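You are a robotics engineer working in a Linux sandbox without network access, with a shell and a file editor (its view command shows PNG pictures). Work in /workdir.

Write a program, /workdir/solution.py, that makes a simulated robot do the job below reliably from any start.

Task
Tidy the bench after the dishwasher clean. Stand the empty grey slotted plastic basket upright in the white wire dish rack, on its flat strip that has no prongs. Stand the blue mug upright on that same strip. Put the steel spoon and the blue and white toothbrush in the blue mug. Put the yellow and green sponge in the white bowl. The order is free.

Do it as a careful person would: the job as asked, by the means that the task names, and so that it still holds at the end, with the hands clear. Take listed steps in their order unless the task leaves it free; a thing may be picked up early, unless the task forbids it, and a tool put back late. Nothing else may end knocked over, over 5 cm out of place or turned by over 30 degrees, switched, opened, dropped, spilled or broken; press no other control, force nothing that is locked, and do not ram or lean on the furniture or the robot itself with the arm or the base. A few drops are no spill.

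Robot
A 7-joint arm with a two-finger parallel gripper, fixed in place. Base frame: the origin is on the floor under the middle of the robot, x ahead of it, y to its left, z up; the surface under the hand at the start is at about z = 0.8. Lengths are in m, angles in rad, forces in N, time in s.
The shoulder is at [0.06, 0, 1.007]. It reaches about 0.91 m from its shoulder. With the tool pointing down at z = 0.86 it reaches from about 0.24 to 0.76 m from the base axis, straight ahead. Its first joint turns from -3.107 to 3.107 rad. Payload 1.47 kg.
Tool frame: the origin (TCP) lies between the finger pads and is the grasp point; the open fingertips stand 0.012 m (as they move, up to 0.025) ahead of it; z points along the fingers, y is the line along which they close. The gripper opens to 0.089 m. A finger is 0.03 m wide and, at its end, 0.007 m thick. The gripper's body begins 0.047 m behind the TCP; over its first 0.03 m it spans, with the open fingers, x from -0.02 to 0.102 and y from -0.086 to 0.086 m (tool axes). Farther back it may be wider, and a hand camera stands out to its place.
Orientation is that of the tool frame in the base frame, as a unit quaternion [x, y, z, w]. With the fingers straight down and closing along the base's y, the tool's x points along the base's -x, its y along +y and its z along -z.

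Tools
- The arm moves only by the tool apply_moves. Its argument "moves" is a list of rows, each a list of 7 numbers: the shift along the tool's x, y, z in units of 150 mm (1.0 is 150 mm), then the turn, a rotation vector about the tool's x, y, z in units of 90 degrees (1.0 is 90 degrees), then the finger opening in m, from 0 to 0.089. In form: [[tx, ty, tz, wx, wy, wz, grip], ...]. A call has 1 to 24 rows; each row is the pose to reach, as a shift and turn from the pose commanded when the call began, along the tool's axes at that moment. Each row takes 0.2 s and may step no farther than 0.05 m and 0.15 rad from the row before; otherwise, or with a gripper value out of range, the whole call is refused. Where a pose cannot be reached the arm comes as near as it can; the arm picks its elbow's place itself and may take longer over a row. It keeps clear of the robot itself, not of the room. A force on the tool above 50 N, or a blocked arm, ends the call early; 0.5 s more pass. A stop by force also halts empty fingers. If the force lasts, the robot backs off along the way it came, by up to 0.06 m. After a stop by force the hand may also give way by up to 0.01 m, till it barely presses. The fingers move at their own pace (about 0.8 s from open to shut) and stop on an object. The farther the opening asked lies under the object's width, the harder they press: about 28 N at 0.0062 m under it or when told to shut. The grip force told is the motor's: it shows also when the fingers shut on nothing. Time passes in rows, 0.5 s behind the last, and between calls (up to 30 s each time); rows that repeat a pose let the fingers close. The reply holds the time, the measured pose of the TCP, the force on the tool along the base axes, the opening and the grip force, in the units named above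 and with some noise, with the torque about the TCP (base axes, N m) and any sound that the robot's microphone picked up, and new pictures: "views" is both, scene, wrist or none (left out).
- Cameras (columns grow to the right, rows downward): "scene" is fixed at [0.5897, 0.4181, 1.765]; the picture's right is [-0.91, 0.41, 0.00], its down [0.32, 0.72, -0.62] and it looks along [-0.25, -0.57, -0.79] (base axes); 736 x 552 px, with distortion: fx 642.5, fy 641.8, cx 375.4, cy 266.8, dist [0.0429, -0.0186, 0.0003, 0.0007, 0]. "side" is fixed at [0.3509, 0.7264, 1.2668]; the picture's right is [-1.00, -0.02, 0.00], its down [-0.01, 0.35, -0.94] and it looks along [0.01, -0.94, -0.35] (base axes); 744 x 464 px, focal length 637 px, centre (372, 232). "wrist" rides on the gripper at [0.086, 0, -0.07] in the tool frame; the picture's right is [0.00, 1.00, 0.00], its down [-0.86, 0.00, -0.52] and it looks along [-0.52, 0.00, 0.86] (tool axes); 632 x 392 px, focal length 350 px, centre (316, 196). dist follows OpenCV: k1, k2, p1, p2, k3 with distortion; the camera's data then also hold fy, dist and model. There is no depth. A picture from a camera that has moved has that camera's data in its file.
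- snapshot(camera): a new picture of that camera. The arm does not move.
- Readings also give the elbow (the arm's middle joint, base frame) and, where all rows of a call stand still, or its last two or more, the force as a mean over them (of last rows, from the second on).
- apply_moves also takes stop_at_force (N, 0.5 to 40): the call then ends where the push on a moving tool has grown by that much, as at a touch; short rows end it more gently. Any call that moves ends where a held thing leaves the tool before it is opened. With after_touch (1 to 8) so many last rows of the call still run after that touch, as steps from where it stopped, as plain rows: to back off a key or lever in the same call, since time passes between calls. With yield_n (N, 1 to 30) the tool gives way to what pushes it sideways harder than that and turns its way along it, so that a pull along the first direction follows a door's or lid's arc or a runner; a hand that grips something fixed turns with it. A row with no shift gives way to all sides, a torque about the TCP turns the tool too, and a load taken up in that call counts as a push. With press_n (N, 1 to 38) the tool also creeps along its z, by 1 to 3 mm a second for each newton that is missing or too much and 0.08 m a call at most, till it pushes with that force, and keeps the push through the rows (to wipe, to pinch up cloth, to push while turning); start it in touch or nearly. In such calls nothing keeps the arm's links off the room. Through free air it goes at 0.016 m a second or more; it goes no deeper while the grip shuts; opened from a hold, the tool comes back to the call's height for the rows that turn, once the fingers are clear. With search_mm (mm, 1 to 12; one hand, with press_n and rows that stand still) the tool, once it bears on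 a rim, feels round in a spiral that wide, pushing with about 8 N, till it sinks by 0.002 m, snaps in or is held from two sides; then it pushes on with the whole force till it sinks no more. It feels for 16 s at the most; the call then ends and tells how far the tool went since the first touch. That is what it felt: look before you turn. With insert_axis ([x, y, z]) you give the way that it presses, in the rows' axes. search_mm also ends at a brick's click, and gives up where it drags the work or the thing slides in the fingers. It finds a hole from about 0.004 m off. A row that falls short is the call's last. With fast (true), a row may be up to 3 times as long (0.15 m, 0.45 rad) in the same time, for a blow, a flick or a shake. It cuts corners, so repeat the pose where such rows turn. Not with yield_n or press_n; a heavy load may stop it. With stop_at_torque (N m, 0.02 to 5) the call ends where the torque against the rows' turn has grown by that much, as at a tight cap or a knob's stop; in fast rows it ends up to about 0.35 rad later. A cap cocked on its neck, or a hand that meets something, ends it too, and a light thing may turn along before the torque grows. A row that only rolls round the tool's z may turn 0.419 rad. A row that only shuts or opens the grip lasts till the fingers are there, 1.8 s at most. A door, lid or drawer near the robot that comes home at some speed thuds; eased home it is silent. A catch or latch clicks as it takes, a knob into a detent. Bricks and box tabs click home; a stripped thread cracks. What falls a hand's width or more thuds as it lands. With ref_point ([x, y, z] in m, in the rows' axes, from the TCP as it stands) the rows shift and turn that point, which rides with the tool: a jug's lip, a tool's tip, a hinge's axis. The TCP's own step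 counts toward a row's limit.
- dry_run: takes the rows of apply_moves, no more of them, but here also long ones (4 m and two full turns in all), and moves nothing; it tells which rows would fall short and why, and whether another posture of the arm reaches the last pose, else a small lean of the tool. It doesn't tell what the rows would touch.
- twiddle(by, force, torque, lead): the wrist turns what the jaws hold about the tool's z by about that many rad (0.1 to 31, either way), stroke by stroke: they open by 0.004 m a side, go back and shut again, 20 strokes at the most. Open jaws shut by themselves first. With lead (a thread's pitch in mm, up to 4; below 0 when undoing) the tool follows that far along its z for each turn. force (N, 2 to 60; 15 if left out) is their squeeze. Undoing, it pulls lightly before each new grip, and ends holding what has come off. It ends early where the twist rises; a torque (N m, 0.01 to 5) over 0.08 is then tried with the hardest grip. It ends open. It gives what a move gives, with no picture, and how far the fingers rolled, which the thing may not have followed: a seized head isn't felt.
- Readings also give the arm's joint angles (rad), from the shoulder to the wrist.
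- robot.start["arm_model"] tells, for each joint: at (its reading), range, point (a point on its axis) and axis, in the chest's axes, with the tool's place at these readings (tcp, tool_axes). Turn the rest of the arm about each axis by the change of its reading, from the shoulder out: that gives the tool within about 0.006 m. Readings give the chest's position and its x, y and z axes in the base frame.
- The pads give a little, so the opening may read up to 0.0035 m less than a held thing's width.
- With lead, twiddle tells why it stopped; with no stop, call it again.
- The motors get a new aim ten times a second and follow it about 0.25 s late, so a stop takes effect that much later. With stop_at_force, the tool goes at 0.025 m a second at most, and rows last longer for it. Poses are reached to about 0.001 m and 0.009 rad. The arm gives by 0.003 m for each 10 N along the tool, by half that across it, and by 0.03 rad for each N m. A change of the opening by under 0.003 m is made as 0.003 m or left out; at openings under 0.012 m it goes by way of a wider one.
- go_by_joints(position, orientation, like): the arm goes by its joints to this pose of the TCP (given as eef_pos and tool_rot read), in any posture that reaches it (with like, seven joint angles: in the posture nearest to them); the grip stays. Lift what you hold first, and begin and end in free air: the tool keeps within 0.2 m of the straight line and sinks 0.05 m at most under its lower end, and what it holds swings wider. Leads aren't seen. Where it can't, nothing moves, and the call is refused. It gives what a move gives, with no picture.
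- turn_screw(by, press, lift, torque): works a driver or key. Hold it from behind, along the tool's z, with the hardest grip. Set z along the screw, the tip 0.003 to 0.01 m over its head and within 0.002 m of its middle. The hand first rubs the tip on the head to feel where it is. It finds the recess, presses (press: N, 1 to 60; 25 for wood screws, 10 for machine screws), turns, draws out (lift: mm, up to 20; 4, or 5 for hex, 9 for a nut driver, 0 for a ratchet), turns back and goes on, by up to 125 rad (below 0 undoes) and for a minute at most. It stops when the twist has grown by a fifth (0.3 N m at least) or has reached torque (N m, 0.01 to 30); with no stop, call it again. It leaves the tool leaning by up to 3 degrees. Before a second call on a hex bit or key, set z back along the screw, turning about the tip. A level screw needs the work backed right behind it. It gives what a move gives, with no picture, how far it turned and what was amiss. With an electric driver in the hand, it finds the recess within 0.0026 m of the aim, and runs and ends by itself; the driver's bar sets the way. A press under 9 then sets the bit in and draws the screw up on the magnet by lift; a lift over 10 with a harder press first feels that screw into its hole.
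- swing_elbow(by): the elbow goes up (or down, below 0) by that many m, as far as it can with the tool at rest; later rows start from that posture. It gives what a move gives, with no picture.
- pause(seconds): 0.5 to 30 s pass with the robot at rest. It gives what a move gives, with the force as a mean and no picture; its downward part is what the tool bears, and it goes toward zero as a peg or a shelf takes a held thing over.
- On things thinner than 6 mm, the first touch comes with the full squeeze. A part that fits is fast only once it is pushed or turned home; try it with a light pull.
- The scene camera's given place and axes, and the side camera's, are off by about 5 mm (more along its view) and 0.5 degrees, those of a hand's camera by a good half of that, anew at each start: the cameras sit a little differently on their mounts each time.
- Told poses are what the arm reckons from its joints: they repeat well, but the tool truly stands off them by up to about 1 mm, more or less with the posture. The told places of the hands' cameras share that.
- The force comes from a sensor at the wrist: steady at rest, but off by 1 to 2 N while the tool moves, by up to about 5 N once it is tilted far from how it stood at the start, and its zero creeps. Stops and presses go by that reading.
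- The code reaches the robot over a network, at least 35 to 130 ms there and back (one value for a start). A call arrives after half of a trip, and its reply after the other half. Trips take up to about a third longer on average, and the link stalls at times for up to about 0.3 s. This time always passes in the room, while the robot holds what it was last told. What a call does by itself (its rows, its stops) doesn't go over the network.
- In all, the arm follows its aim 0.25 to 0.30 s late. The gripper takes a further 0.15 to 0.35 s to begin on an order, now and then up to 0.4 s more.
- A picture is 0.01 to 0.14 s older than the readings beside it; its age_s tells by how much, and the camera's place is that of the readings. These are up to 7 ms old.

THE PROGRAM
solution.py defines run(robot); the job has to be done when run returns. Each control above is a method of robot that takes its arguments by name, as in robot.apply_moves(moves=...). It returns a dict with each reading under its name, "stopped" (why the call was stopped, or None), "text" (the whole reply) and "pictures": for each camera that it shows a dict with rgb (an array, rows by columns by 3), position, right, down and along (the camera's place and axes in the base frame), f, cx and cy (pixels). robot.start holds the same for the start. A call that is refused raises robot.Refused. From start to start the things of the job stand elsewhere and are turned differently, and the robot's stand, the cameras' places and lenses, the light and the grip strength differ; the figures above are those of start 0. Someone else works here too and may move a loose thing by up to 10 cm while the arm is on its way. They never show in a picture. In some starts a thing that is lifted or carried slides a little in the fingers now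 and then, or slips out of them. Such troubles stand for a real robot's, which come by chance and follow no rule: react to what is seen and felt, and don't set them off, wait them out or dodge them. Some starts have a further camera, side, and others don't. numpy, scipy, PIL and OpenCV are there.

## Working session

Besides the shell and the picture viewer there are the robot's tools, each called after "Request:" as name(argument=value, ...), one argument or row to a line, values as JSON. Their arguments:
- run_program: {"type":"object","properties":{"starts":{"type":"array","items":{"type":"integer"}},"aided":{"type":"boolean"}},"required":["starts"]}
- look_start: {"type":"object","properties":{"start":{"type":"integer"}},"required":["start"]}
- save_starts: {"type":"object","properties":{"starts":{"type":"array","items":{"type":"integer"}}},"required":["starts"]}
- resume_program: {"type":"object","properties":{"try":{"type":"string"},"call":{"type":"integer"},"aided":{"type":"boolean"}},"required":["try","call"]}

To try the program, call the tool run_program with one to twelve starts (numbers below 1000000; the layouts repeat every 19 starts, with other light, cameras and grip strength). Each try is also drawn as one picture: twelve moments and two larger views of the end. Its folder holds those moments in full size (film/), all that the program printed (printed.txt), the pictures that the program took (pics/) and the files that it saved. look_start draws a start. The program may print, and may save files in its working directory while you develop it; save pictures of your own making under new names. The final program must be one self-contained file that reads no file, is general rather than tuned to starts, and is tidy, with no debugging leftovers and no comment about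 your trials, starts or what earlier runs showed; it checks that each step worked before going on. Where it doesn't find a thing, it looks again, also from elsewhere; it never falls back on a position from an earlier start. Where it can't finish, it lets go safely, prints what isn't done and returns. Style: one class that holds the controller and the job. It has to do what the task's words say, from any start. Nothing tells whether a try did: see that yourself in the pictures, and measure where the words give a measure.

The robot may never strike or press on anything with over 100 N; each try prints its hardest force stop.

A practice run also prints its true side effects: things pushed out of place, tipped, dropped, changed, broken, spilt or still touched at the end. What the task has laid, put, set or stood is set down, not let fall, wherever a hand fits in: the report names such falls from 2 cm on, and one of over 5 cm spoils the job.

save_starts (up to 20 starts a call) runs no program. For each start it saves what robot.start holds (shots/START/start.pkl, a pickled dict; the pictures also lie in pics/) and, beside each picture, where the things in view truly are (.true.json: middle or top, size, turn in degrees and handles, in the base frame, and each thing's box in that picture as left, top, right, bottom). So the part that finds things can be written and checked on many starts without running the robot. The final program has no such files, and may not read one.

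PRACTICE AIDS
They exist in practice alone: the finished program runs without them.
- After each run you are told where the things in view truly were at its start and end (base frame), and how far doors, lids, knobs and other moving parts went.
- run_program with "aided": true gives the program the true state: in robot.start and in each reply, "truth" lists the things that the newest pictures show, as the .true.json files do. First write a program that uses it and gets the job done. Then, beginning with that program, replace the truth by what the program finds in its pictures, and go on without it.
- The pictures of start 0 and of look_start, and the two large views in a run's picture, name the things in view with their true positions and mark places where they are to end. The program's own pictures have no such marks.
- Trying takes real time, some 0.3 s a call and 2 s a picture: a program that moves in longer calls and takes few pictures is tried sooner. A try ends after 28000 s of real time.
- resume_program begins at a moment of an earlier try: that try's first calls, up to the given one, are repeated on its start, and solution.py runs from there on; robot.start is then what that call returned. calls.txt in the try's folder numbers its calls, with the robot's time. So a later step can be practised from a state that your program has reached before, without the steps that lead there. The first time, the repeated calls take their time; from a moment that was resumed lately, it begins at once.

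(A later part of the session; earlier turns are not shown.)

```bash
cd /workdir && ls src tmp | head -100 && wc -l src/* && cat src/a_geometry.py
```

```text
src:
a_geometry.py
b_vision.py
c_job.py
y_drop.py
y_spoon.py
z_aided.py

tmp:
a.jpg
a.png
a_052_wrist.jpg
a_248_wrist.jpg
b52.py
b92.py
baremap.py
c_job_aided.py
calib.py
calib2.py
casts.py
casttest.py
cmpcls.py
cmpcls2.py
cmpcls3.py
dark.pkl
dark.py
data.py
dbg.py
dev.py
early.py
equiv.py
exp1.py
exp_head.py
fb.py
fbplan.py
fbscore.py
fbscore2.py
floor.py
holds.py
holds2.py
inhand.py
kin.py
m_scene_0.jpg
m_scene_12.jpg
m_scene_18.jpg
m_scene_6.jpg
m_wrist_0.jpg
m_wrist_10.jpg
mkexp.sh
mkreplay.py
mont.py
moved.py
mugdata.pkl
mugfit.py
mugs.py
mugvar.py
nudges.py
pivots.py
plantest.py
plantest2.py
r57.png
r65.png
rep.sh
report.py
rk.py
rk2.out
rk2.py
rolled.py
s.png
s114.png
s115.png
s115b.png
sheet.py
solution_031.py
solution_043.py
sp.py
sp2.py
sp3.py
sp4.py
sprel.py
spw.py
starts.pkl
t2.py
t_false.py
t_global.py
t_local.py
t_rack.py
t_rack2.py
tip.py
tips.sh
trace.py
var.py
widths.py
woodcmp.py
  276 src/a_geometry.py
  254 src/b_vision.py
  781 src/c_job.py
   28 src/y_drop.py
   32 src/y_spoon.py
   66 src/z_aided.py
 1437 total
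"""Tidies the bench: basket and mug onto the rack's flat strip, the sponge into the bowl, and the
spoon and the toothbrush into the mug.

Things are found by matching outlines of known size to the colours in the cameras' pictures.
Each step is planned from a fresh look, checked by another look, and repeated if need be.

A pose is [x, y, z, yaw, pitch, roll]: with all angles zero the fingers point down and the camera
side of the hand points along x; pitch swings the fingers toward the camera side.
A spot is [x, y, z, yaw]: where a thing's foot stands and how the thing is turned.
A route is a list of poses, and a plan is a route with its cost, as (cost, route).
"""

import contextlib
import itertools

import cv2
import numpy as np
from scipy.spatial.distance import cdist
from scipy.spatial.transform import Rotation

BENCH = 0.8                     # height of the bench top
WORKSPACE = np.array([0.45, 0.0, BENCH])
SHOULDER = np.array([0.06, 0.0, 1.007])
REACH = 0.9                     # no thing of the job stands farther from the shoulder
WIDE = 0.089                    # full opening of the fingers
TIP = 0.025                     # nearly shut fingertips stand this far ahead of the TCP
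PINCH = 0.019                   # a utensil taken off the bench lies this far ahead of the TCP
CLEAR = 1.08                    # an empty hand at this height passes over all things of the job
MAX_TWIST = np.radians(176)     # the hand's yaw against the direction of the arm
UPRIGHT = np.radians(80)        # the hand's pitch while it carries a utensil
ATTEMPTS = 5                    # tries for each step before the next one is taken up

# The sizes of the things; heights count from a thing's foot.
RACK_FLOOR = 0.024
RACK_RIM = 0.122
STRIP = 0.083                   # the flat strip's middle line, from the middle of the rack
WIRE_PITCH = 0.03
CROSS_WIRES = np.r_[np.linspace(-0.174, 0.094, 10), 0.144, 0.174]
HOOPS = np.linspace(-0.168, 0.102, 10)
HOOP_HEIGHT = 0.097
BASKET_RIM = 0.106
BASKET_HANDLE = 0.175
BASKET_WIDTH = 0.09
MUG_RADIUS = 0.039
MUG_HEIGHT = 0.095
MUG_FLOOR = 0.007
BOWL_RADIUS = 0.075
BOWL_HEIGHT = 0.068
BOWL_FLOOR = 0.025              # where the sponge comes to rest
SPONGE_HEIGHT = 0.032
HALF_UTENSIL = 0.095
UTENSILS = {"spoon": 0.135, "toothbrush": 0.128}    # how far from its lower end each is held


# ---- Geometry

def wrap(angle):
    return (angle + np.pi) % (2 * np.pi) - np.pi


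def heading(yaw):
    return np.array([np.cos(yaw), np.sin(yaw), 0.0])


def apart(a, b):
    """The level distance between two points, spots or poses."""
    return np.linalg.norm(a[:2] - b[:2])


def azimuth(point):
    return np.arctan2(point[1] - SHOULDER[1], point[0] - SHOULDER[0])


def radius(point):
    return apart(point, SHOULDER)


def axes(pose):
    """The tool's axes at a pose, as the columns of a matrix."""
    return Rotation.from_euler("ZYX", [pose[3], -pose[4], pose[5] + np.pi]).as_matrix()


def pose_from(position, rotation):
    yaw, pitch, roll = rotation.as_euler("ZYX")
    return np.array([*position, yaw, -pitch, wrap(roll - np.pi)])


def alike(a, b):
    """Whether two poses are much the same."""
    return np.linalg.norm(a[:3] - b[:3]) < 0.025 and np.abs(axes(a) - axes(b)).max() < 0.15


def shifted(pose, by):
    return pose + np.r_[by, 0, 0, 0]


def raised(pose, by):
    return shifted(pose, [0, 0, by])


def backed(pose, by):
    """The pose drawn back along the fingers."""
    return shifted(pose, -by * axes(pose)[:, 2])


def at_height(pose, z):
    return np.r_[pose[:2], z, pose[3:]]


def swung(pose, axis, angle):
    """The pose turned about a base-frame axis through its TCP."""
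    return pose_from(pose[:3], Rotation.from_rotvec(angle * axis) * Rotation.from_matrix(axes(pose)))


def carried(points, pose):
    """Points of the tool's frame, in the base frame."""
    return np.asarray(points) @ axes(pose).T + pose[:3]


def placed(points, spot):
    """Points of a thing's own frame, in the base frame."""
    c, s = np.cos(spot[3]), np.sin(spot[3])
    return np.asarray(points) @ np.array([[c, s, 0], [-s, c, 0], [0, 0, 1]]) + spot[:3]


def relative(point, spot):
    """A base-frame point in a thing's own frame."""
    return placed(point[:3] - spot[:3], [0, 0, 0, -spot[3]])


def lower_end(length, swing=0.0):
    """The tool-frame place of a utensil's end, so far from the pinch and swung about it."""
    return np.array([-length * np.cos(swing), 0, PINCH + length * np.sin(swing)])


def holding_at(point, end, yaw, pitch):
    """The pose that brings a tool-frame place to a point."""
    pose = np.r_[point, yaw, pitch, 0]
    return shifted(pose, -axes(pose) @ end)


def reseated(pose, length, slide, swing):
    """The pose changed so as to make up for a utensil's slide and swing in the fingers."""
    point = carried(lower_end(length), pose)
    return holding_at(point, lower_end(length + slide, swing), pose[3], pose[4] - swing)


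def twist_of(pose):
    """The hand's yaw against the direction of the arm."""
    return wrap(pose[3] - azimuth(pose))


def to_polar(pose):
    return np.array([azimuth(pose), radius(pose), pose[2], twist_of(pose), pose[4], pose[5]])


def from_polar(polar):
    x, y, _ = SHOULDER + polar[1] * heading(polar[0])
    return np.array([x, y, polar[2], polar[3] + polar[0], polar[4], polar[5]])


def between(start, goal, step, turn):
    """Poses from start to goal that swing round the shoulder and never wind the wrist up."""
    a, b = to_polar(start), to_polar(goal)
    swing, outward, upward, twist, pitch, roll = b - a
    length = np.linalg.norm([swing * max(a[1], b[1]), outward, upward])
    angle = np.hypot(abs(swing + twist) + abs(roll), pitch)
    count = int(max(length / step, angle / turn)) + 1
    return [from_polar(a + (b - a) * k / count) for k in range(1, count + 1)]


def along_route(route, step, turn):
    """The poses of a route after its first, no farther apart than the step and the turn."""
    return [pose for start, goal in zip(route, route[1:]) for pose in between(start, goal, step, turn)]


def wrist_of(pose):
    return carried([0, 0, -0.247], pose)


def stretch(pose):
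    """How far the wrist is from the shoulder at a pose; the straight arm spans 0.649 m."""
    fingers = axes(pose)[:, 2]
    wrist = wrist_of(pose) - SHOULDER
    along = wrist @ fingers
    return np.hypot(along, np.linalg.norm(wrist - along * fingers) - 0.076)


def eased(pose):
    """The pose made easy to reach: moved out if too near the robot, leaned out if too far.

    The lean also keeps the wrist from rising over the back of the bench, where shelves hang.
    """
    polar = to_polar(pose)
    polar[1] = max(polar[1], np.interp(pose[2], [0.83, 0.87, 0.95, 1.1], [0.22, 0.26, 0.29, 0.33]))
    sideways = heading(polar[0] - np.pi / 2)
    for lean in np.radians(np.arange(0, 46, 2.5)):
        result = swung(from_polar(polar), sideways, lean)
        wrist = wrist_of(result)
        if stretch(result) < 0.622 and (radius(wrist) < 0.56 or wrist[2] < 1.26):
            break
    return result


def line(*corners, step=0.008):
    """Points along the straight pieces that join the corners."""
    corners = np.array(corners, float)
    return np.vstack([np.linspace(a, b, int(np.linalg.norm(b - a) / step) + 2)
                      for a, b in zip(corners, corners[1:])])


def rectangle(x, y, z, step=0.008):
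    return line((x, y, z), (-x, y, z), (-x, -y, z), (x, -y, z), (x, y, z), step=step)


def ring(r, z, count=36):
    angles = np.arange(count) * 2 * np.pi / count
    return np.column_stack([r * np.cos(angles), r * np.sin(angles), np.full(count, z)])


def beside(points, by):
    """The points shifted to either side."""
    return np.vstack([points + np.array(by), points - np.array(by)])


def toppled(points):
    """Points of the upright basket, with the basket laid on its side and its handle toward y."""
    return np.asarray(points)[..., [0, 2, 1]] + [0, -BASKET_RIM / 2, BASKET_WIDTH / 2]


# The outlines that the hand has to keep clear of, each in its thing's own frame.
OUTLINES = {
    "rack": np.vstack([rectangle(0.207, 0.157, z) for z in (0.02, 0.07, RACK_RIM)]
                      + [line((x, 0, HOOP_HEIGHT), (x, 0.095, HOOP_HEIGHT)) for x in HOOPS]),
    "basket": np.vstack([rectangle(0.098, 0.045, z) for z in (0.01, 0.04, 0.08, BASKET_RIM)]
                        + [line((-0.103, 0, 0.12), (-0.103, 0, 0.135), (-0.05, 0, 0.18),
                                (0.05, 0, 0.18), (0.103, 0, 0.135), (0.103, 0, 0.12))]),
    "mug": np.vstack([ring(MUG_RADIUS, z) for z in (0.01, 0.035, 0.065, MUG_HEIGHT)]
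                     + [line((0.045, 0, 0.085), (0.075, 0, 0.075), (0.075, 0, 0.03))]),
    "bowl": np.vstack([ring(BOWL_RADIUS, BOWL_HEIGHT, 60), ring(0.06, 0.035)]),
    "sponge": np.vstack([rectangle(0.045, 0.03, z) for z in (0.01, SPONGE_HEIGHT)]),
    "spoon": line((-HALF_UTENSIL, 0, 0.008), (HALF_UTENSIL, 0, 0.008)),
    "toothbrush": line((-HALF_UTENSIL, 0, 0.008), (HALF_UTENSIL, 0, 0.008)),
    "leaning utensil": line((0.075, -0.03, 0.165), (0.035, 0, MUG_HEIGHT), (0.075, 0.03, 0.165)),
}
OUTLINES["fallen basket"] = toppled(OUTLINES["basket"])


def fingertip(opening):
    """How far the fingertips stand ahead of the TCP."""
    return TIP - 1.6 * opening ** 2


def clearance(pose, opening, points):
    """The gap between the hand and the nearest of the points; below 0 if one lies inside it."""
    half = opening / 2
    boxes = np.array([
        [[-0.015, half, -0.02], [0.015, half + 0.011, fingertip(opening)]],     # finger
        [[-0.016, half, -0.047], [0.016, half + 0.035, -0.015]],                # knuckle
        [[-0.02, -0.1, -0.08], [0.025, half + 0.042, -0.047]],                  # palm
        [[-0.063, -0.1, -0.16], [0.045, 0.06, -0.08]],                          # body
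        [[-0.05, -0.1, -0.3], [0.05, 0.05, -0.16]],                             # wrist
        [[0.045, -0.1, -0.11], [0.105, 0.022, -0.058]],                         # camera
    ])
    local = (points - pose[:3]) @ axes(pose)
    local[:, 1] = np.abs(local[:, 1])
    outside = np.maximum(boxes[:, :1] - local, local - boxes[:, 1:])
    gaps = np.linalg.norm(np.maximum(outside, 0), axis=2) + np.minimum(outside.max(axis=2), 0)
    return gaps.min()


def crowding(pose, opening, points, margin=0.025):
    """A cost that grows as the hand comes nearer to the points than the margin."""
    return 4 * (max(margin - clearance(pose, opening, points), 0) / margin) ** 2
```

```bash
cd /workdir && sed -n 1,520p src/c_job.py
```

```text
class BenchTidier:
    """The arm's controller and the job."""

    def __init__(self, robot):
        self.robot = robot
        self.state = robot.start
        self.opening = WIDE
        self.holding = None     # the name of the thing in the fingers
        self.trail = []         # the poses passed since it was gripped
        self.known = {}         # the spot where each thing was last seen or put
        self.overview = classify(robot.start["pictures"]["scene"])
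        self.bare = bare_bench(self.overview)   # where some picture has shown the bench's wood
        self.view = None        # the hand camera's latest view
        self.camera_error = 0   # how far that camera sits ahead of its told place
        self.slots = None       # where the basket and the mug go along the strip
        self.leans = {}         # the way each utensil leans in the mug
        self.delivered = set()  # the things that the hand has set down at their places
        self.failed = []        # grasp poses that met something or caught nothing

    # ---- The arm's kinematics

    def forward(self, joints):
        """The tool's place and axes, and each joint's point and axis, at these joint angles."""
        model = self.robot.start["arm_model"]
        points, spins = np.array(model["point"]), np.array(model["axis"])
        turns = Rotation.from_rotvec(spins * (joints - model["at"])[:, None]).as_matrix()
        turn, shift = np.eye(3), np.array(self.robot.start["chest position"])
        for i, point in enumerate(points.copy()):
            points[i], spins[i] = turn @ point + shift, turn @ spins[i]
            shift = shift + turn @ (point - turns[i] @ point)
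            turn = turn @ turns[i]
        return turn @ model["tcp"] + shift, turn @ np.transpose(model["tool_axes"]), points, spins

    def follow(self, joints, pose, free=(1, 1, 1, 1, 1, 1, 1)):
        """The joint angles that reach a nearby pose with the least motion, or None."""
        goal = axes(pose)
        for _ in range(8):
            place, turn, points, spins = self.forward(joints)
            error = np.r_[pose[:3] - place, Rotation.from_matrix(goal @ turn.T).as_rotvec()]
            if np.linalg.norm(error) < 0.002:
                return joints
            jacobian = np.vstack([np.cross(spins, place - points).T, spins.T]) * free
            damped = jacobian @ jacobian.T + 1e-4 * np.eye(6)
            joints = joints + jacobian.T @ np.linalg.solve(damped, error)
        return None

    def posture(self, pose):
        """The joint angles with the elbow straight up at a pose, or None."""
        joints = np.array([azimuth(pose), 0, 0, 1.6, 0, 1.55, -twist_of(pose)])
        place, turn = self.forward(joints)[:2]
        for step in between(pose_from(place, Rotation.from_matrix(turn)), pose, 0.1, 0.3):
            joints = self.follow(joints, step, free=(1, 1, 0, 1, 1, 1, 1))
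            if joints is None:
                return None
        return joints

    def reachable(self, route, strained):
        """Whether the arm can follow a route with its wrist bent and its elbow in front."""
        span, bend = (0.645, 0.15) if strained else (0.636, 0.3)
        if any(stretch(pose) > span or abs(twist_of(pose)) > MAX_TWIST for pose in route):
            return False
        joints = self.posture(route[0])
        for pose in along_route(route, 0.06, 0.2):
            joints = None if joints is None else self.follow(joints, pose)
            if joints is None or not (joints[1] > -0.75 and joints[3] < 3.13
                                      and bend < joints[5] < 2.6 and abs(joints[6]) < 3.11):
                return False
        return True

    def feasible(self, plans, strained=False):
        """The routes of the plans that the arm can follow, cheapest first."""
        for _, route in sorted(plans, key=lambda plan: plan[0]):
            untried = not any(alike(route[1], grasp) for grasp in self.failed)
            if untried and self.reachable(route, strained):
                yield route

    def best(self, plans):
        """The cheapest route that the arm follows with ease, or failing that at its limits."""
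        for route in itertools.chain(self.feasible(plans), self.feasible(plans, strained=True)):
            return route
        raise RuntimeError("no way within the arm's reach")

    # ---- Moving

    def here(self):
        return pose_from(self.state["eef_pos"], Rotation.from_quat(self.state["tool_rot"]))

    def send(self, poses, **options):
        """One call of apply_moves through the poses; returns why it stopped, if it did."""
        start = self.here()
        turn = axes(start)
        rows = [[*((pose[:3] - start[:3]) @ turn / 0.15),
                 *(Rotation.from_matrix(turn.T @ axes(pose)).as_rotvec() / (np.pi / 2)),
                 self.opening] for pose in poses]
        self.state = self.robot.apply_moves(moves=np.array(rows).tolist(), **options)
        end, stopped = self.here(), self.state["stopped"]
        reached = np.argmin([np.linalg.norm(pose[:3] - end[:3]) for pose in poses])
        self.trail += poses[:reached + 1]
        if self.holding and (not self.gripped() or "left the tool" in (stopped or "")):
            self.check_hold()
        return stopped

    def check_hold(self):
        """Lets the fingers settle, and stops the step if they have indeed lost their thing."""
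        self.state = self.robot.pause(seconds=1)
        if not self.gripped():
            name, self.holding, pose = self.holding, None, self.here()
            self.known[name] = np.r_[pose[:2], self.support(name, pose), self.known[name][3]]
            raise RuntimeError(f"the {name} slipped from the fingers")

    def move(self, *goals, step=0.03):
        """Goes through free air, by way of each of the goals."""
        poses = along_route([self.here(), *goals], step, min(0.14, 5 * step))
        for first in range(0, len(poses), 24):
            rows = poses[first:first + 24]
            stopped = self.send(rows)
            if stopped or np.linalg.norm(self.here()[:3] - rows[-1][:3]) > 0.012:
                raise RuntimeError(f"the arm stopped short ({stopped})")

    def feel(self, goal, step=0.005, force=5):
        """Goes slowly toward the goal; returns whether something was touched on the way."""
        while True:
            poses = between(self.here(), goal, step, 0.03)
            if self.send(poses[:24], stop_at_force=force):
                return True
            if len(poses) <= 24:
                return False

    def fingers(self, opening):
        self.opening = opening
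        self.send([self.here()] * 3)

    def gripped(self):
        """Whether a thing holds the fingers apart, or bears on them where they are not shut."""
        bearing = self.opening > 0 and self.state["grip_force"] > 3
        return bearing or self.state["gripper_width"] > self.opening + 0.001

    def grip(self, name, opening, widths):
        """Shuts the fingers on a thing, which has to hold them within these widths apart."""
        self.fingers(opening)
        if not (self.gripped() and widths[0] < self.state["gripper_width"] < widths[1]):
            self.failed.append(self.here())
            raise RuntimeError(f"the fingers missed the {name}")
        self.holding, self.trail = name, [self.here()]
        self.delivered.discard(name)

    def release(self, opening):
        self.holding = None
        self.fingers(opening)

    def by_joints(self, pose, joints):
        self.state = self.robot.go_by_joints(
            position=pose[:3].tolist(), like=joints.tolist(),
            orientation=Rotation.from_matrix(axes(pose)).as_quat().tolist())

    def straighten(self):
        """Brings the elbow back up where it has drifted aside."""
        pose = self.here()
        joints = self.posture(pose)
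        if joints is not None and np.abs(joints - self.state["joint angles"]).max() > 0.3:
            self.by_joints(pose, joints)

    def travel(self, goal):
        """Takes the empty hand to a pose, over everything on the bench."""
        start = self.here()
        route = [eased(at_height(pose, max(pose[2], CLEAR))) for pose in (start, goal)]
        if abs(twist_of(start) - twist_of(goal)) > 1 or abs(start[4] - goal[4]) > 0.6:
            turn, distance, z, twist, _, _ = (to_polar(route[0]) + to_polar(route[1])) / 2
            route.insert(1, eased(from_polar([turn, np.clip(distance, 0.36, 0.55), z, twist, 0, 0])))
        self.move(*route, step=0.04)
        self.straighten()
        self.move(goal)

    # ---- Looking

    def picture(self, camera):
        """A new picture with its class maps."""
        view = classify(self.robot.snapshot(camera=camera)["pictures"][camera])
        if camera == "wrist":
            view["position"] = view["position"] + self.camera_error * np.array(view["along"])
        return view

    def look(self, camera="wrist"):
        """A new view of the bench, without the fingers."""
        view = self.picture(camera)
        if camera == "wrist":
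            view = self.view = masked(view, *finger_outlines(self.here(), self.state["gripper_width"]))
        self.bare = np.maximum(self.bare, bare_bench(view))
        return view

    def support(self, name, point):
        """The height of a thing's foot at a place: in the rack, in the bowl or on the bench."""
        if name == "bowl":
            return BENCH
        if "rack" in self.known and all(np.abs(relative(point, self.known["rack"])[:2]) < [0.19, 0.14]):
            return BENCH + RACK_FLOOR
        if "bowl" in self.known and apart(point, self.known["bowl"]) < 0.05:
            return BENCH + BOWL_FLOOR
        return BENCH

    def locate(self, name, view, centre, span):
        """The best match for a thing in a view, within span of the centre, as (score, spot)."""
        if name == "rack":      # its mesh matches only at the right range, which cameras tell poorly
            return best_of(entry for rise in (-0.008, 0, 0.008, 0.016)
                           for entry in search(name, view, np.r_[centre[:2], BENCH + rise], span))
        if name in UTENSILS and "rack" in self.known:
            view = masked(view, placed(OUTLINES["rack"], self.known["rack"]))
        level = self.support(name, centre) if span < 0.2 else BENCH
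        return best_of(refine(name, view, at_height(spot, self.support(name, spot)))
                       for _, spot in search(name, view, np.r_[centre[:2], level], span))

    def see(self, name, near, lenience=1.0):
        """Looks for a thing near a place with the hand's camera; returns its spot or None."""
        score, spot = self.locate(name, self.look(), near, 0.13)
        return spot if score * lenience > SURE[name] else None

    def view_of(self, spot, height=1.1):
        """A pose from which the hand's camera looks down on a spot."""
        far = radius(spot)
        distance = np.clip(far - 0.04, 0.33, 0.66)
        pitch = np.radians(31) + np.arctan2(far - distance - 0.04, height + 0.1 - spot[2])
        pitch = min(pitch, np.interp(distance, [0.33, 0.45], np.radians([8, 45])))
        return from_polar([azimuth(spot), distance, height, 0, pitch, 0])

    def guesses(self, name):
        """Places worth a close look: the last spot, then what other viewpoints suggest."""
        if name in self.known:
            yield self.known[name]
        for camera in ("scene", "side"):
            if camera in self.robot.start["pictures"]:
                score, spot = self.locate(name, self.look(camera), WORKSPACE, 0.7)
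                if score > 0.9 * SURE[name] and radius(spot) < REACH:
                    yield spot
        for distance, turn in itertools.product((0.55, 0.3), np.radians([-20, 15, -55, 50])):
            centre = at_height(SHOULDER + distance * heading(turn), BENCH)
            self.travel(self.view_of(centre, height=1.16))
            score, spot = self.locate(name, self.look(), centre, 0.3)
            if score > 0.9 * SURE[name]:
                yield spot

    def find(self, name):
        """Finds a thing and leaves the hand's camera looking down on it."""
        for spot in self.guesses(name):
            for _ in range(3):
                self.travel(self.view_of(spot))
                guess, spot = spot, self.see(name, spot)
                if spot is None:
                    break
                if apart(spot, guess) < 0.04:
                    self.known[name] = spot
                    return spot
        raise LookupError(f"the {name} is nowhere to be seen")

    def find_rack(self):
        """Finds the rack, and from its known size how far off the hand's camera sits."""
        rack, along = self.find("rack"), np.array(self.view["along"])
        wire = np.r_[WIRE_PITCH * heading(rack[3]), 0]
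        _, rack = best_of(refine("rack", self.view, rack + k * wire) for k in range(-2, 3))
        error = (BENCH - rack[2]) / along[2]
        self.known["rack"] = rack + np.r_[error * along, 0]
        self.camera_error += error

    def survey(self):
        """Notes what the fixed camera shows clearly, as first guesses and as things to avoid."""
        for name in ("rack", "bowl", "basket", "mug", "sponge", "toothbrush"):
            score, spot = self.locate(name, self.overview, WORKSPACE, 0.7)
            if score > SURE[name] and radius(spot) < REACH:
                self.known[name] = spot

    # ---- Keeping clear

    def obstacles(self, *but):
        """Points on the outlines of all things of the job but these."""
        points = [placed(OUTLINES[name], spot) for name, spot in self.known.items() if name not in but]
        if "mug" in self.known:
            points += [placed(OUTLINES["leaning utensil"], [*self.known["mug"][:3], yaw])
                       for yaw in self.leans.values()]
        return np.vstack(points)

    def skyline(self, name, start, goal):
        """The height of the tallest thing that a carried one has to pass over."""
        way = np.array(between(np.r_[start[:3], 0, 0, 0], np.r_[goal[:3], 0, 0, 0], 0.03, np.pi))
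        others = self.obstacles(name)
        return others[cdist(others[:, :2], way[:, :2]).min(axis=1) < 0.06, 2].max(initial=start[2])

    def covered(self, points):
        """For each point, 1 if no picture has shown bare bench under it."""
        cells = np.round((points - GRID[0, 0])[:, :2] / GRID_STEP).astype(int)
        return 1 - self.bare[tuple(np.clip(cells, 0, len(GRID) - 1).T)]

    def overhang(self, pose):
        """A cost for a pose that may bring the hand's camera down on something unknown."""
        camera = beside(line((0.06, 0, -0.06), (0.11, 0, -0.06), step=0.01), [0, 0.025, 0])
        points = carried(camera, pose)[None]
        taken = [sample(view, points)[0, :, COOL] for view in (self.view, self.overview)]
        return 3 * np.minimum(*taken).mean()

    def clutter(self, point):
        """A cost for a place that is not in the middle of bare bench."""
        zone = np.vstack([ring(r, 0, 16) for r in (0.05, 0.1, 0.15)]) + [*point[:2], BENCH]
        nearest = np.linalg.norm(self.obstacles(*UTENSILS)[:, :2] - point[:2], axis=1).min()
        return 4 * self.covered(zone).mean() + 15 * max(0.2 - nearest, 0)

    def hazard(self, name, route, margin):
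        """A cost for taking a utensil along a route near other things or low over unknown ones."""
        others = self.obstacles(*UTENSILS)
        shaft = line((-UTENSILS[name], 0, TIP), (2 * HALF_UTENSIL - UTENSILS[name], 0, TIP), step=0.02)
        path = along_route(route, 0.04, 0.4)
        swept = np.vstack([carried(shaft, pose) for pose in path])
        gap = min(cdist(swept, others).min(), *(clearance(pose, 0.01, others) for pose in path))
        return 200 * max(margin - gap, 0) + 0.1 * self.covered(swept[swept[:, 2] < BENCH + 0.1]).sum()

    # ---- Picking and placing

    def still_at(self, name, spot, lenience):
        """Looks again from nearer by; returns the better spot, or None if the thing seems moved."""
        seen = self.see(name, spot, lenience)
        if seen is None or apart(seen, spot) > 0.02:
            return None
        turn = 0 if name == "mug" else turn_between(name, spot, seen)
        return np.r_[seen[:3], spot[3] + turn] if abs(turn) < 0.25 else None

    def approach(self, name, plan, opening, short=0.0):
        """Brings the open fingers round a thing, to so far short of the grasp; returns the route on."""
        steady = False
        for _ in range(4):
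            spot = self.known[name]
            hover, grasp, *rest = plan(spot)
            self.opening = WIDE
            self.travel(hover)
            seen = self.still_at(name, spot, lenience=1.15)
            if seen is not None:
                yaw = grasp[3] + seen[3] - spot[3]
                grasp = np.r_[placed(relative(grasp, spot), seen), yaw, grasp[4:]]
            if steady or seen is not None:
                self.opening = opening
                self.reach_in(name, grasp, backed(grasp, 0.05))
                if steady or self.still_at(name, seen, lenience=1.7) is not None:
                    self.reach_in(name, grasp, raised(grasp, short))
                    return [grasp, *rest]
                self.move(hover)
            self.opening = WIDE
            steady = apart(self.find(name), spot) < 0.008
        raise RuntimeError(f"the {name} does not stay where it was seen")

    def reach_in(self, name, grasp, pose):
        if self.feel(pose):
            self.failed.append(grasp)
            raise RuntimeError(f"the hand met something on its way to the {name}")

    def check_unmoved(self, name):
        """Stops the step if the thing that the hand is heading for shows clearly at another place."""
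        seen = self.see(name, self.known[name], lenience=0.85)
        if seen is not None and apart(seen, self.known[name]) > 0.02:
            self.known[name] = seen
            raise RuntimeError(f"the {name} has been moved")

    def set_down(self, pose, opening, beyond=0.012):
        """Lowers the held thing until it stands, expected at this pose, and lets it go."""
        if not self.feel(raised(pose, 0.008)):
            self.feel(raised(pose, -beyond), step=0.002)
        self.release(opening)

    def withdraw(self, up, back):
        """Draws the fingers off a thing that they have let go, and opens them."""
        self.move(eased(raised(backed(self.here(), back), up)), step=0.015)
        self.fingers(WIDE)

    def recover(self):
        """Takes a held thing back the way it came, sets it down, and brings the hand clear."""
        regardless = contextlib.suppress(RuntimeError, self.robot.Refused)
        if self.holding:
            origin, *way = self.trail
            with regardless:
                self.move(*[pose for pose in way[::-1] if pose[2] > origin[2] + 0.028])
            if self.holding:
                with regardless:
                    self.feel(at_height(self.here(), origin[2] - 0.003), step=0.003)
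        with regardless:
            loose = min(WIDE, self.state["gripper_width"] + 0.025)
            self.release(WIDE if self.holding == "sponge" else loose)
            self.withdraw(0.06, 0.04)

    # ---- The basket and the mug

    def on_strip(self, along):
        return placed([along, -STRIP, RACK_FLOOR], self.known["rack"])

    def choose_slots(self):
        """Shares the strip out: the mug at the end that is easier to reach, the basket beside it."""
        first, second = (abs(radius(self.on_strip(along)) - 0.58) for along in (-0.14, 0.14))
        mug, basket = (-0.142, 0.04) if first < second else (0.118, -0.062)
        self.slots = {"mug": mug, "basket": basket}

    def plan_basket(self, spot):
        """The route that takes the basket by its handle."""
        along = self.slots["basket"]
        handle = [0, 0, BASKET_HANDLE - 0.003]
        others = self.obstacles("basket")
        # It enters the rack over the near half of the strip, if that is still free.
        direct = self.support("basket", spot) > BENCH or "mug" in self.delivered
        entry = self.on_strip(along if direct else -0.6 * along)
        high = self.skyline("basket", spot, entry) + BASKET_HANDLE + 0.035
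        plans = []
        for pitch, grasp_turn, set_turn in itertools.product(
                np.radians([0, 15, 25, 30, 35, 40, 45]), (0, np.pi), (0, np.pi)):
            grasp = np.r_[spot[:3] + handle, spot[3] + grasp_turn, pitch, 0]
            down = np.r_[self.on_strip(along) + handle, self.known["rack"][3] + set_turn, pitch, 0]
            over = np.r_[entry[:2], high, down[3:]]
            route = [eased(raised(grasp, 0.12)), grasp, raised(grasp, 0.03),
                     eased(at_height(grasp, high)), eased(over), raised(down, 0.04), down]
            cost = (pitch + 0.3 * abs(twist_of(grasp) - twist_of(down))
                    + 20 * max(stretch(down) - 0.61, 0) + crowding(grasp, 0.06, others))
            plans.append((cost, route))
        return self.best(plans)

    def rightings(self, spot):
        """Plans for pinching the fallen basket's handle and swinging it upright where it lies."""
        others = self.obstacles("basket", "fallen basket")
        _, out, up = toppled([0, 0, BASKET_HANDLE])
        for turn, pitch, lean in itertools.product(
                (0, np.pi), np.radians([0, 20]), np.radians([0, 15, 30])):
            stages = []
            for angle in np.radians([0, 30, 60, 90]):
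                handle = [0, out * np.cos(angle), up * np.cos(angle) + BASKET_HANDLE * np.sin(angle)]
                pose = np.r_[placed(handle, spot), spot[3] + turn, pitch, 0]
                stages.append(backed(swung(pose, heading(spot[3]), angle - lean), 0.003))
            grasp, down = stages[0], stages[-1]
            off = backed(down, 0.05)
            route = [eased(backed(grasp, 0.16)), grasp, *(raised(pose, 0.015) for pose in stages), down,
                     off, eased(np.r_[off[:2], CLEAR, grasp[3:5], 0])]
            gap = min(clearance(pose, 0.035, others) for pose in along_route(route, 0.04, 0.3))
            if gap > 0.003:
                yield pitch + lean + 0.1 * abs(twist_of(grasp)) + 30 * max(0.02 - gap, 0), route

    def plan_push(self, spot):
        """The route that pushes the fallen basket by its rim, away from what hems its handle in."""
        others = self.obstacles("basket", "fallen basket")
        away = -heading(spot[3] + np.pi / 2)
        if not any(self.feasible(self.rightings(spot + np.r_[0.075 * away, 0]))):
            raise RuntimeError("the basket has fallen where the hand cannot stand it up")
        mouth = placed([0, BASKET_RIM / 2 + 0.025, BASKET_WIDTH + 0.005], spot)
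        plans = []
        for turn, pitch in itertools.product((0, np.pi), np.radians([0, 20])):
            start = np.r_[mouth, spot[3] + turn, pitch, 0]
            route = [eased(raised(start, 0.1)), start, shifted(start, 0.092 * away)]
            plans.append((pitch + 0.1 * abs(twist_of(start)) + crowding(start, 0, others), route))
        return self.best(plans)

    def right_basket(self):
        """Stands the fallen basket up again on the bench."""
        name = "fallen basket"
        if not any(self.feasible(self.rightings(self.known[name]))):
            start, end = self.approach(name, self.plan_push, 0)
            self.feel(end)
            self.move(shifted(self.here(), 0.15 * (start - end)[:3]))
            self.withdraw(0.05, 0.0)
            self.find(name)
        _, *swing, down, off, clear = self.approach(
            name, lambda spot: self.best(list(self.rightings(spot))), 0.035)
        self.known["basket"] = self.known[name]
        self.grip("basket", 0, (0.004, 0.02))
        self.move(*swing, step=0.015)
        self.set_down(down, 0.035)
        self.move(off, clear, step=0.015)
        self.fingers(WIDE)

    def stand_basket(self):
        if "fallen basket" in self.known:
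            self.right_basket()
            return
        _, *carry, down = self.approach("basket", self.plan_basket, 0.06)
        self.grip("basket", 0, (0.004, 0.02))
        self.move(*carry)
        self.set_down(down, 0.05)
        self.delivered.add("basket")
        self.known["basket"] = np.r_[self.on_strip(self.slots["basket"]), down[3]]
        self.withdraw(0.03, 0.07)

    def plan_mug(self, spot):
        """The route that takes the mug by its wall and stands it with the handle out of the way."""
        rack, along = self.known["rack"], self.slots["mug"]
        others = self.obstacles("mug")
        inward = 0 if along < 0 else np.pi
        high = self.skyline("mug", spot, self.on_strip(along)) + MUG_HEIGHT + 0.03
        plans = []
        for pitch, pinch, side, handle in itertools.product(
                np.radians([0, 12, 24]), np.radians(np.arange(45, 316, 15)), (1, -1),
                np.radians([-30, 0, 20, 40])):
            goal = np.r_[self.on_strip(along), rack[3] + inward - np.sign(along) * handle]
            rim = (MUG_RADIUS - 0.004) * heading(pinch) + [0, 0, MUG_HEIGHT - 0.018]
            grasp, down = (np.r_[placed(rim, mug), mug[3] + pinch + side * np.pi / 2, pitch, 0]
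                           for mug in (spot, goal))
            route = [eased(raised(grasp, 0.12)), grasp, raised(grasp, 0.03),
                     eased(at_height(grasp, high)), eased(at_height(down, high)),
                     raised(down, 0.05), down]
            cost = (pitch + 0.2 * abs(twist_of(grasp) - twist_of(down)) + 0.1 * abs(twist_of(grasp))
                    + 0.5 * abs(handle - np.radians(30)) + 0.3 * abs(np.sin(pinch))
                    + 20 * max(stretch(down) - 0.61, 0)
                    + crowding(grasp, 0.04, others) + crowding(down, 0.03, others))
            plans.append((cost, route))
        return self.best(plans)

    def stand_mug(self):
        grasp, *carry, inside, down = self.approach("mug", self.plan_mug, 0.04)
        self.grip("mug", 0, (0.002, 0.016))
        self.move(*carry)
        if self.feel(inside):
            raise RuntimeError("the mug met something above the rack's floor")
        self.set_down(down, 0.03)
        self.delivered.add("mug")
        yaw = self.known["mug"][3] + down[3] - grasp[3]
        self.known["mug"] = np.r_[self.on_strip(self.slots["mug"]), yaw]
        self.withdraw(0.07, 0.0)

    # ---- The sponge

    def plan_sponge(self, spot):
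        """The route that takes the sponge across its width and lays it in the bowl."""
        bowl = self.known["bowl"]
```

```bash
cd /workdir && sed -n 516,790p src/c_job.py
```

```text
    # ---- The sponge

    def plan_sponge(self, spot):
        """The route that takes the sponge across its width and lays it in the bowl."""
        bowl = self.known["bowl"]
        inside = bowl[:3] - 0.008 * heading(azimuth(bowl)) + [0, 0, BOWL_FLOOR + SPONGE_HEIGHT]
        others = self.obstacles("sponge")
        high = self.skyline("sponge", spot, bowl) + 0.09
        plans = []
        for turn, pitch, twist in itertools.product(
                (0, np.pi), np.radians([0, 15, 30]), np.radians([0, -20, 20])):
            grasp = eased(np.r_[spot[:3] + [0, 0, 0.03], spot[3] + turn, pitch, 0])
            down = eased(np.r_[inside, azimuth(bowl) + twist, grasp[4], 0])
            route = [eased(raised(grasp, 0.12)), grasp, eased(at_height(grasp, high)),
                     eased(at_height(down, high)), down]
            cost = (pitch + abs(twist) + 1.5 * abs(down[4] - grasp[4]) + abs(grasp[5])
                    + 0.1 * abs(twist_of(grasp)) + crowding(grasp, WIDE, others) + self.overhang(grasp))
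            plans.append((cost, route))
        return self.best(plans)

    def put_sponge(self):
        _, *carry, down = self.approach("sponge", self.plan_sponge, WIDE)
        self.grip("sponge", 0.042, (0.035, 0.07))
        self.move(*carry, step=0.02)
        self.check_unmoved("bowl")
        self.feel(down)
        self.release(0.084)     # wide, so that no finger rubs on the foam as it withdraws
        self.delivered.add("sponge")
        self.known["sponge"] = self.known["bowl"] + [0, 0, BOWL_FLOOR, 0]
        self.withdraw(0.04, 0.06)

    # ---- The spoon and the toothbrush: pinched from above, then raised upright by the hand's pitch

    def utensil_picks(self, spot, ways):
        """Plans for pinching a lying utensil in any of the (along, turn, pitch, roll) ways."""
        others = self.obstacles(*UTENSILS)
        for along, turn, pitch, roll in ways:
            polar = to_polar(np.r_[placed([along, 0, 0], spot), spot[3] + turn, pitch, roll])
            polar[3] = np.clip(polar[3], 0.01 - MAX_TWIST, MAX_TWIST - 0.01)
            grasp = raised(backed(from_polar(polar), PINCH), 0.006 + 0.02 * abs(roll) + 0.015 * pitch)
            if min(clearance(backed(grasp, by), 0.032, others) for by in (0, 0.04)) > 0.003:
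                cost = (8 * abs(roll) + 2 * pitch + 5 * abs(along - 0.025)
                        + crowding(grasp, 0.032, others, 0.015))
                yield cost, [eased(backed(grasp, 0.12)), grasp, eased(backed(grasp, 0.02))]

    def upright_pick(self, name, spot):
        """The pick after which a utensil can be stood in the mug, or None if it is hemmed in."""
        ways = [(HALF_UTENSIL - UTENSILS[name], np.pi, 0, roll) for roll in np.radians([0, -4, 4])]
        return next(self.feasible(self.utensil_picks(spot, ways)), None)

    def plan_shift(self, name, spot):
        """A way to pinch a hemmed-in utensil anywhere along it and lay it on free bench."""
        ways = itertools.product((0, -0.03, 0.025, -0.07), (0, np.pi), np.radians([0, 20, 40]),
                                 np.radians(np.arange(-36, 37, 12)))
        others = self.obstacles(*UTENSILS)
        shaft = placed(OUTLINES[name], spot)
        for hover, grasp, _ in itertools.islice(self.feasible(self.utensil_picks(spot, ways)), 4):
            lifted = raised(grasp, 0.008)
            plans = []
            for distance, yaw in itertools.product((0.07, 0.12, 0.17), np.radians(range(0, 360, 30))):
                way = distance * heading(yaw)
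                gap = min(min(cdist(shaft + k * way, others).min(),
                              clearance(shifted(grasp, k * way), 0.02, others))
                          for k in (0.25, 0.5, 0.75, 1))
                cost = self.clutter(spot[:3] + way) + 4 * distance + 300 * max(0.02 - gap, 0)
                plans.append((cost, [hover, grasp, lifted, shifted(lifted, way)]))
            for route in self.feasible(plans):
                if self.upright_pick(name, spot + np.r_[route[3][:3] - lifted[:3], 0]) is not None:
                    return route
        raise RuntimeError(f"the {name} lies where the fingers cannot get at it")

    def utensil_insertions(self, name, pick):
        """Plans for lowering an upright utensil into the mug and leaning it on the rim."""
        mug, end = self.known["mug"], lower_end(UTENSILS[name])
        others = self.obstacles(*UTENSILS)
        entry = 0.012 if self.leans else 0.003      # a second utensil goes in behind the first
        for twist, pitch in itertools.product(np.radians(range(-100, 101, 10)), np.radians([72, 66])):
            yaw = azimuth(mug) + twist
            stages = ((0.003, MUG_HEIGHT + 0.04, UPRIGHT), (entry, MUG_HEIGHT - 0.02, UPRIGHT),
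                      (0.02, MUG_FLOOR, pitch))
            route = [holding_at(mug[:3] - back * heading(yaw) + [0, 0, z], end, yaw, tilt)
                     for back, z, tilt in stages]
            cost = abs(abs(twist) - np.radians(50)) + 0.2 * abs(twist - twist_of(pick[-1])) - pitch
            yield cost + crowding(route[-1], 0.035, others, 0.02), route

    def utensil_raisings(self, name, pick, over):
        """Plans for raising a utensil upright low over bare bench, since a level one may drop."""
        lifted = pick[-1]
        for swing, distance in itertools.product(np.radians(range(-40, 41, 10)), (0.44, 0.5, 0.56)):
            upright = from_polar([azimuth(lifted) + swing, distance, BENCH + UTENSILS[name] + 0.07,
                                  twist_of(over), UPRIGHT, 0])
            risk = self.clutter(upright[:3] + 0.04 * heading(upright[3])) + 2 * apart(lifted, upright)
            a, b = to_polar(lifted), to_polar(upright)
            for turned, tilted, rise in ((0.5, 0.5, 0), (0.75, 0.3, 0), (1, 0, 0), (0.1, 0, 0.1)):
                share = [0.6, 0.6, 0.2 + 0.6 * tilted, turned, tilted, 1]
                middle = raised(from_polar(a + (b - a) * share), rise)
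                hazard = self.hazard(name, [lifted, middle, upright], 0.02)
                yield risk + hazard - tilted + 5 * rise, [*pick, middle, upright]

    def utensil_crossings(self, name, upright, over):
        """Plans for taking an upright utensil to just over the mug, no higher than it has to go."""
        a, b = to_polar(upright), to_polar(over)
        for rise, share in itertools.product((0, 0.08), (0, 0.3, 0.6)):
            middle = at_height(from_polar(a + (b - a) * share), over[2] + rise)
            route = [upright, middle, raised(over, rise), over]
            yield self.hazard(name, route, 0.03) + 10 * rise - share, route

    def plan_utensil(self, name, spot):
        pick = self.upright_pick(name, spot)
        if pick is None:
            raise RuntimeError(f"the {name} is hemmed in")
        for over, *inside in itertools.islice(self.feasible(self.utensil_insertions(name, pick)), 4):
            raisings = self.feasible(self.utensil_raisings(name, pick, over))
            for *raising, upright in itertools.islice(raisings, 6):
                for crossing in self.feasible(self.utensil_crossings(name, upright, over)):
                    return raising + crossing + inside
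        raise RuntimeError(f"no way to take the {name} to the mug")

    def touch_bench(self, grasp):
        """Feels for the bench with the fingertips, so that they reach as low as they can."""
        self.feel(raised(grasp, -0.008), step=0.0015, force=3)

    def pinch_utensil(self, name, plan):
        """Takes a utensil off the bench by its plan; returns the rest of the route."""
        grasp, *rest = self.approach(name, lambda spot: plan(name, spot), 0.032, short=0.006)
        self.touch_bench(grasp)
        if abs(grasp[5]) > 0.1:
            self.fingers(0.018)
            self.touch_bench(grasp)
        self.grip(name, 0, (0.001, 0.017))
        return rest

    def shift_utensil(self, name):
        """Moves a hemmed-in utensil, just off the bench, to where it can be picked."""
        lifted, moved = self.pinch_utensil(name, self.plan_shift)
        pose = self.here()
        self.move(raised(pose, 0.008))
        self.feel(shifted(raised(pose, 0.008), moved[:3] - lifted[:3]))
        self.set_down(at_height(self.here(), pose[2]), 0.032, beyond=0.002)
        self.known[name] = self.known[name] + np.r_[self.here()[:2] - pose[:2], 0, 0]
        self.withdraw(0.02, 0.07)

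    def seat(self, name, pinched):
        """How far the held utensil has slid and swung since the fingers pinched it at this width."""
        if name == "toothbrush":
            return toothbrush_seat(self.picture("wrist"), self.here())
        # A spoon that swings brings the wide end of its handle between the fingers.
        if self.state["gripper_width"] > pinched + 0.00015:
            raise RuntimeError("the spoon has swung in the fingers")
        # A spoon that has rolled onto its edge hangs with its bowl a little ahead of the fingers.
        return 0.0, 0.06 if self.state["gripper_width"] < 0.006 else 0.0

    def lower_utensil(self, name, over, inside, down):
        """Feels a utensil down to the mug's floor, going round what stops it early, and lets it go."""
        self.move(over)
        if self.feel(inside, force=4):
            raise RuntimeError(f"the {name} met the mug's rim")
        touched = self.feel(down, force=4)
        for aside in (0.012, -0.012):
            if self.here()[2] > down[2] + 0.022:
                goal = shifted(down, aside * axes(down)[:, 1])
                self.feel(at_height(goal, self.here()[2] + 0.012), force=4)
                touched = self.feel(goal, force=4)
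        if not touched:
            self.feel(raised(self.here(), -0.015), step=0.002, force=4)
        self.release(0.035)
        self.leans[name] = down[3]
        self.known.pop(name, None)
        self.withdraw(0.02, 0.07)
        self.move(np.r_[self.here()[:2], CLEAR, down[3], np.radians(30), 0])

    def put_utensil(self, name):
        if self.upright_pick(name, self.find(name)) is None:
            self.shift_utensil(name)
            self.find(name)
        route = self.pinch_utensil(name, self.plan_utensil)
        pinched = self.state["gripper_width"]
        self.move(*route[:-3])
        seat = self.seat(name, pinched)
        self.lower_utensil(name, *(reseated(pose, UTENSILS[name], *seat) for pose in route[-3:]))

    # ---- The checks, and the job as a whole

    def basket_has_fallen(self):
        """Looks whether the basket lies on its side on the bench, as it may after a slip."""
        self.known.pop("fallen basket", None)
        last = self.known.get("basket")
        if last is not None and self.support("basket", last) == BENCH:
            self.travel(self.view_of(last))
            spot = self.see("fallen basket", last)
            if spot is not None:
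                self.known["basket"] = self.known["fallen basket"] = spot
        return "fallen basket" in self.known

    def stands_on_strip(self, name):
        self.find_rack()
        if self.slots is None:
            self.choose_slots()
        if name == "basket" and self.basket_has_fallen():
            return False
        spot = self.find(name)
        along, across, _ = relative(spot, self.known["rack"])
        aligned = name == "mug" or abs(turn_between(name, spot, self.known["rack"])) < 0.25
        other = "basket" if name == "mug" else "mug"
        leaves_room = other in self.delivered or abs(along - self.slots[other]) > 0.155
        on_strip = abs(across + STRIP) < 0.035 and abs(along) < 0.18
        return name in self.delivered and on_strip and aligned and leaves_room

    def lies_in_bowl(self, name):
        bowl = self.find("bowl")
        return apart(self.find(name), bowl) < 0.04 and name in self.delivered

    def stands_in_mug(self, name):
        """Seen from above, the spoon breaks up the mug's even floor and the toothbrush shows blue."""
        mug = self.find("mug")
        if name not in self.leans:
            return False
        floor = np.vstack([ring(r, MUG_HEIGHT - 0.01) for r in np.arange(0.003, 0.022, 0.003)])
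        if name == "spoon":
            light = sample(self.view, placed(floor, mug)[None])[0, :, LIGHT]
            return np.ptp(np.percentile(light, [10, 90])) > 0.58
        mouth = np.vstack([floor, ring(0.025, MUG_HEIGHT), ring(0.029, MUG_HEIGHT)])
        return sample(self.view, placed(mouth, mug)[None])[0, :, BLUE].mean() > 0.04

    def ensure(self, name, check, step):
        """Does a step until its check holds; returns what stood in the way, or None."""
        trouble = None
        for attempt in range(ATTEMPTS + 1):
            try:
                if check(name):
                    return None
                trouble = trouble or "it did not end up there"
                if attempt < ATTEMPTS:
                    step()
            except LookupError as error:
                return str(error)
            except (RuntimeError, self.robot.Refused) as error:
                trouble = str(error)
                self.recover()
        return trouble

    def tidy(self):
        """Does the job, and then goes over it again, since a later step may upset an earlier one."""
        jobs = [
            ("basket", "on the rack's strip", self.stands_on_strip, self.stand_basket),
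            ("mug", "on the rack's strip", self.stands_on_strip, self.stand_mug),
            ("sponge", "in the bowl", self.lies_in_bowl, self.put_sponge),
            ("spoon", "in the mug", self.stands_in_mug, lambda: self.put_utensil("spoon")),
            ("toothbrush", "in the mug", self.stands_in_mug, lambda: self.put_utensil("toothbrush")),
        ]
        self.survey()
        ready = from_polar([azimuth(self.here()), 0.45, 1.2, 0, np.radians(31), 0])
        with contextlib.suppress(self.robot.Refused):
            self.by_joints(ready, self.posture(ready))
        for _ in range(2):
            self.failed = []
            troubles = [self.ensure(name, check, step) for name, _, check, step in jobs]
        with contextlib.suppress(RuntimeError, self.robot.Refused):
            self.travel(from_polar([0, 0.42, 1.2, 0, 0.3, 0]))
        for (name, place, _, _), trouble in zip(jobs, troubles):
            if trouble:
                print(f"Not done: the {name} {place} ({trouble}).")


def run(robot):
    BenchTidier(robot).tidy()
```

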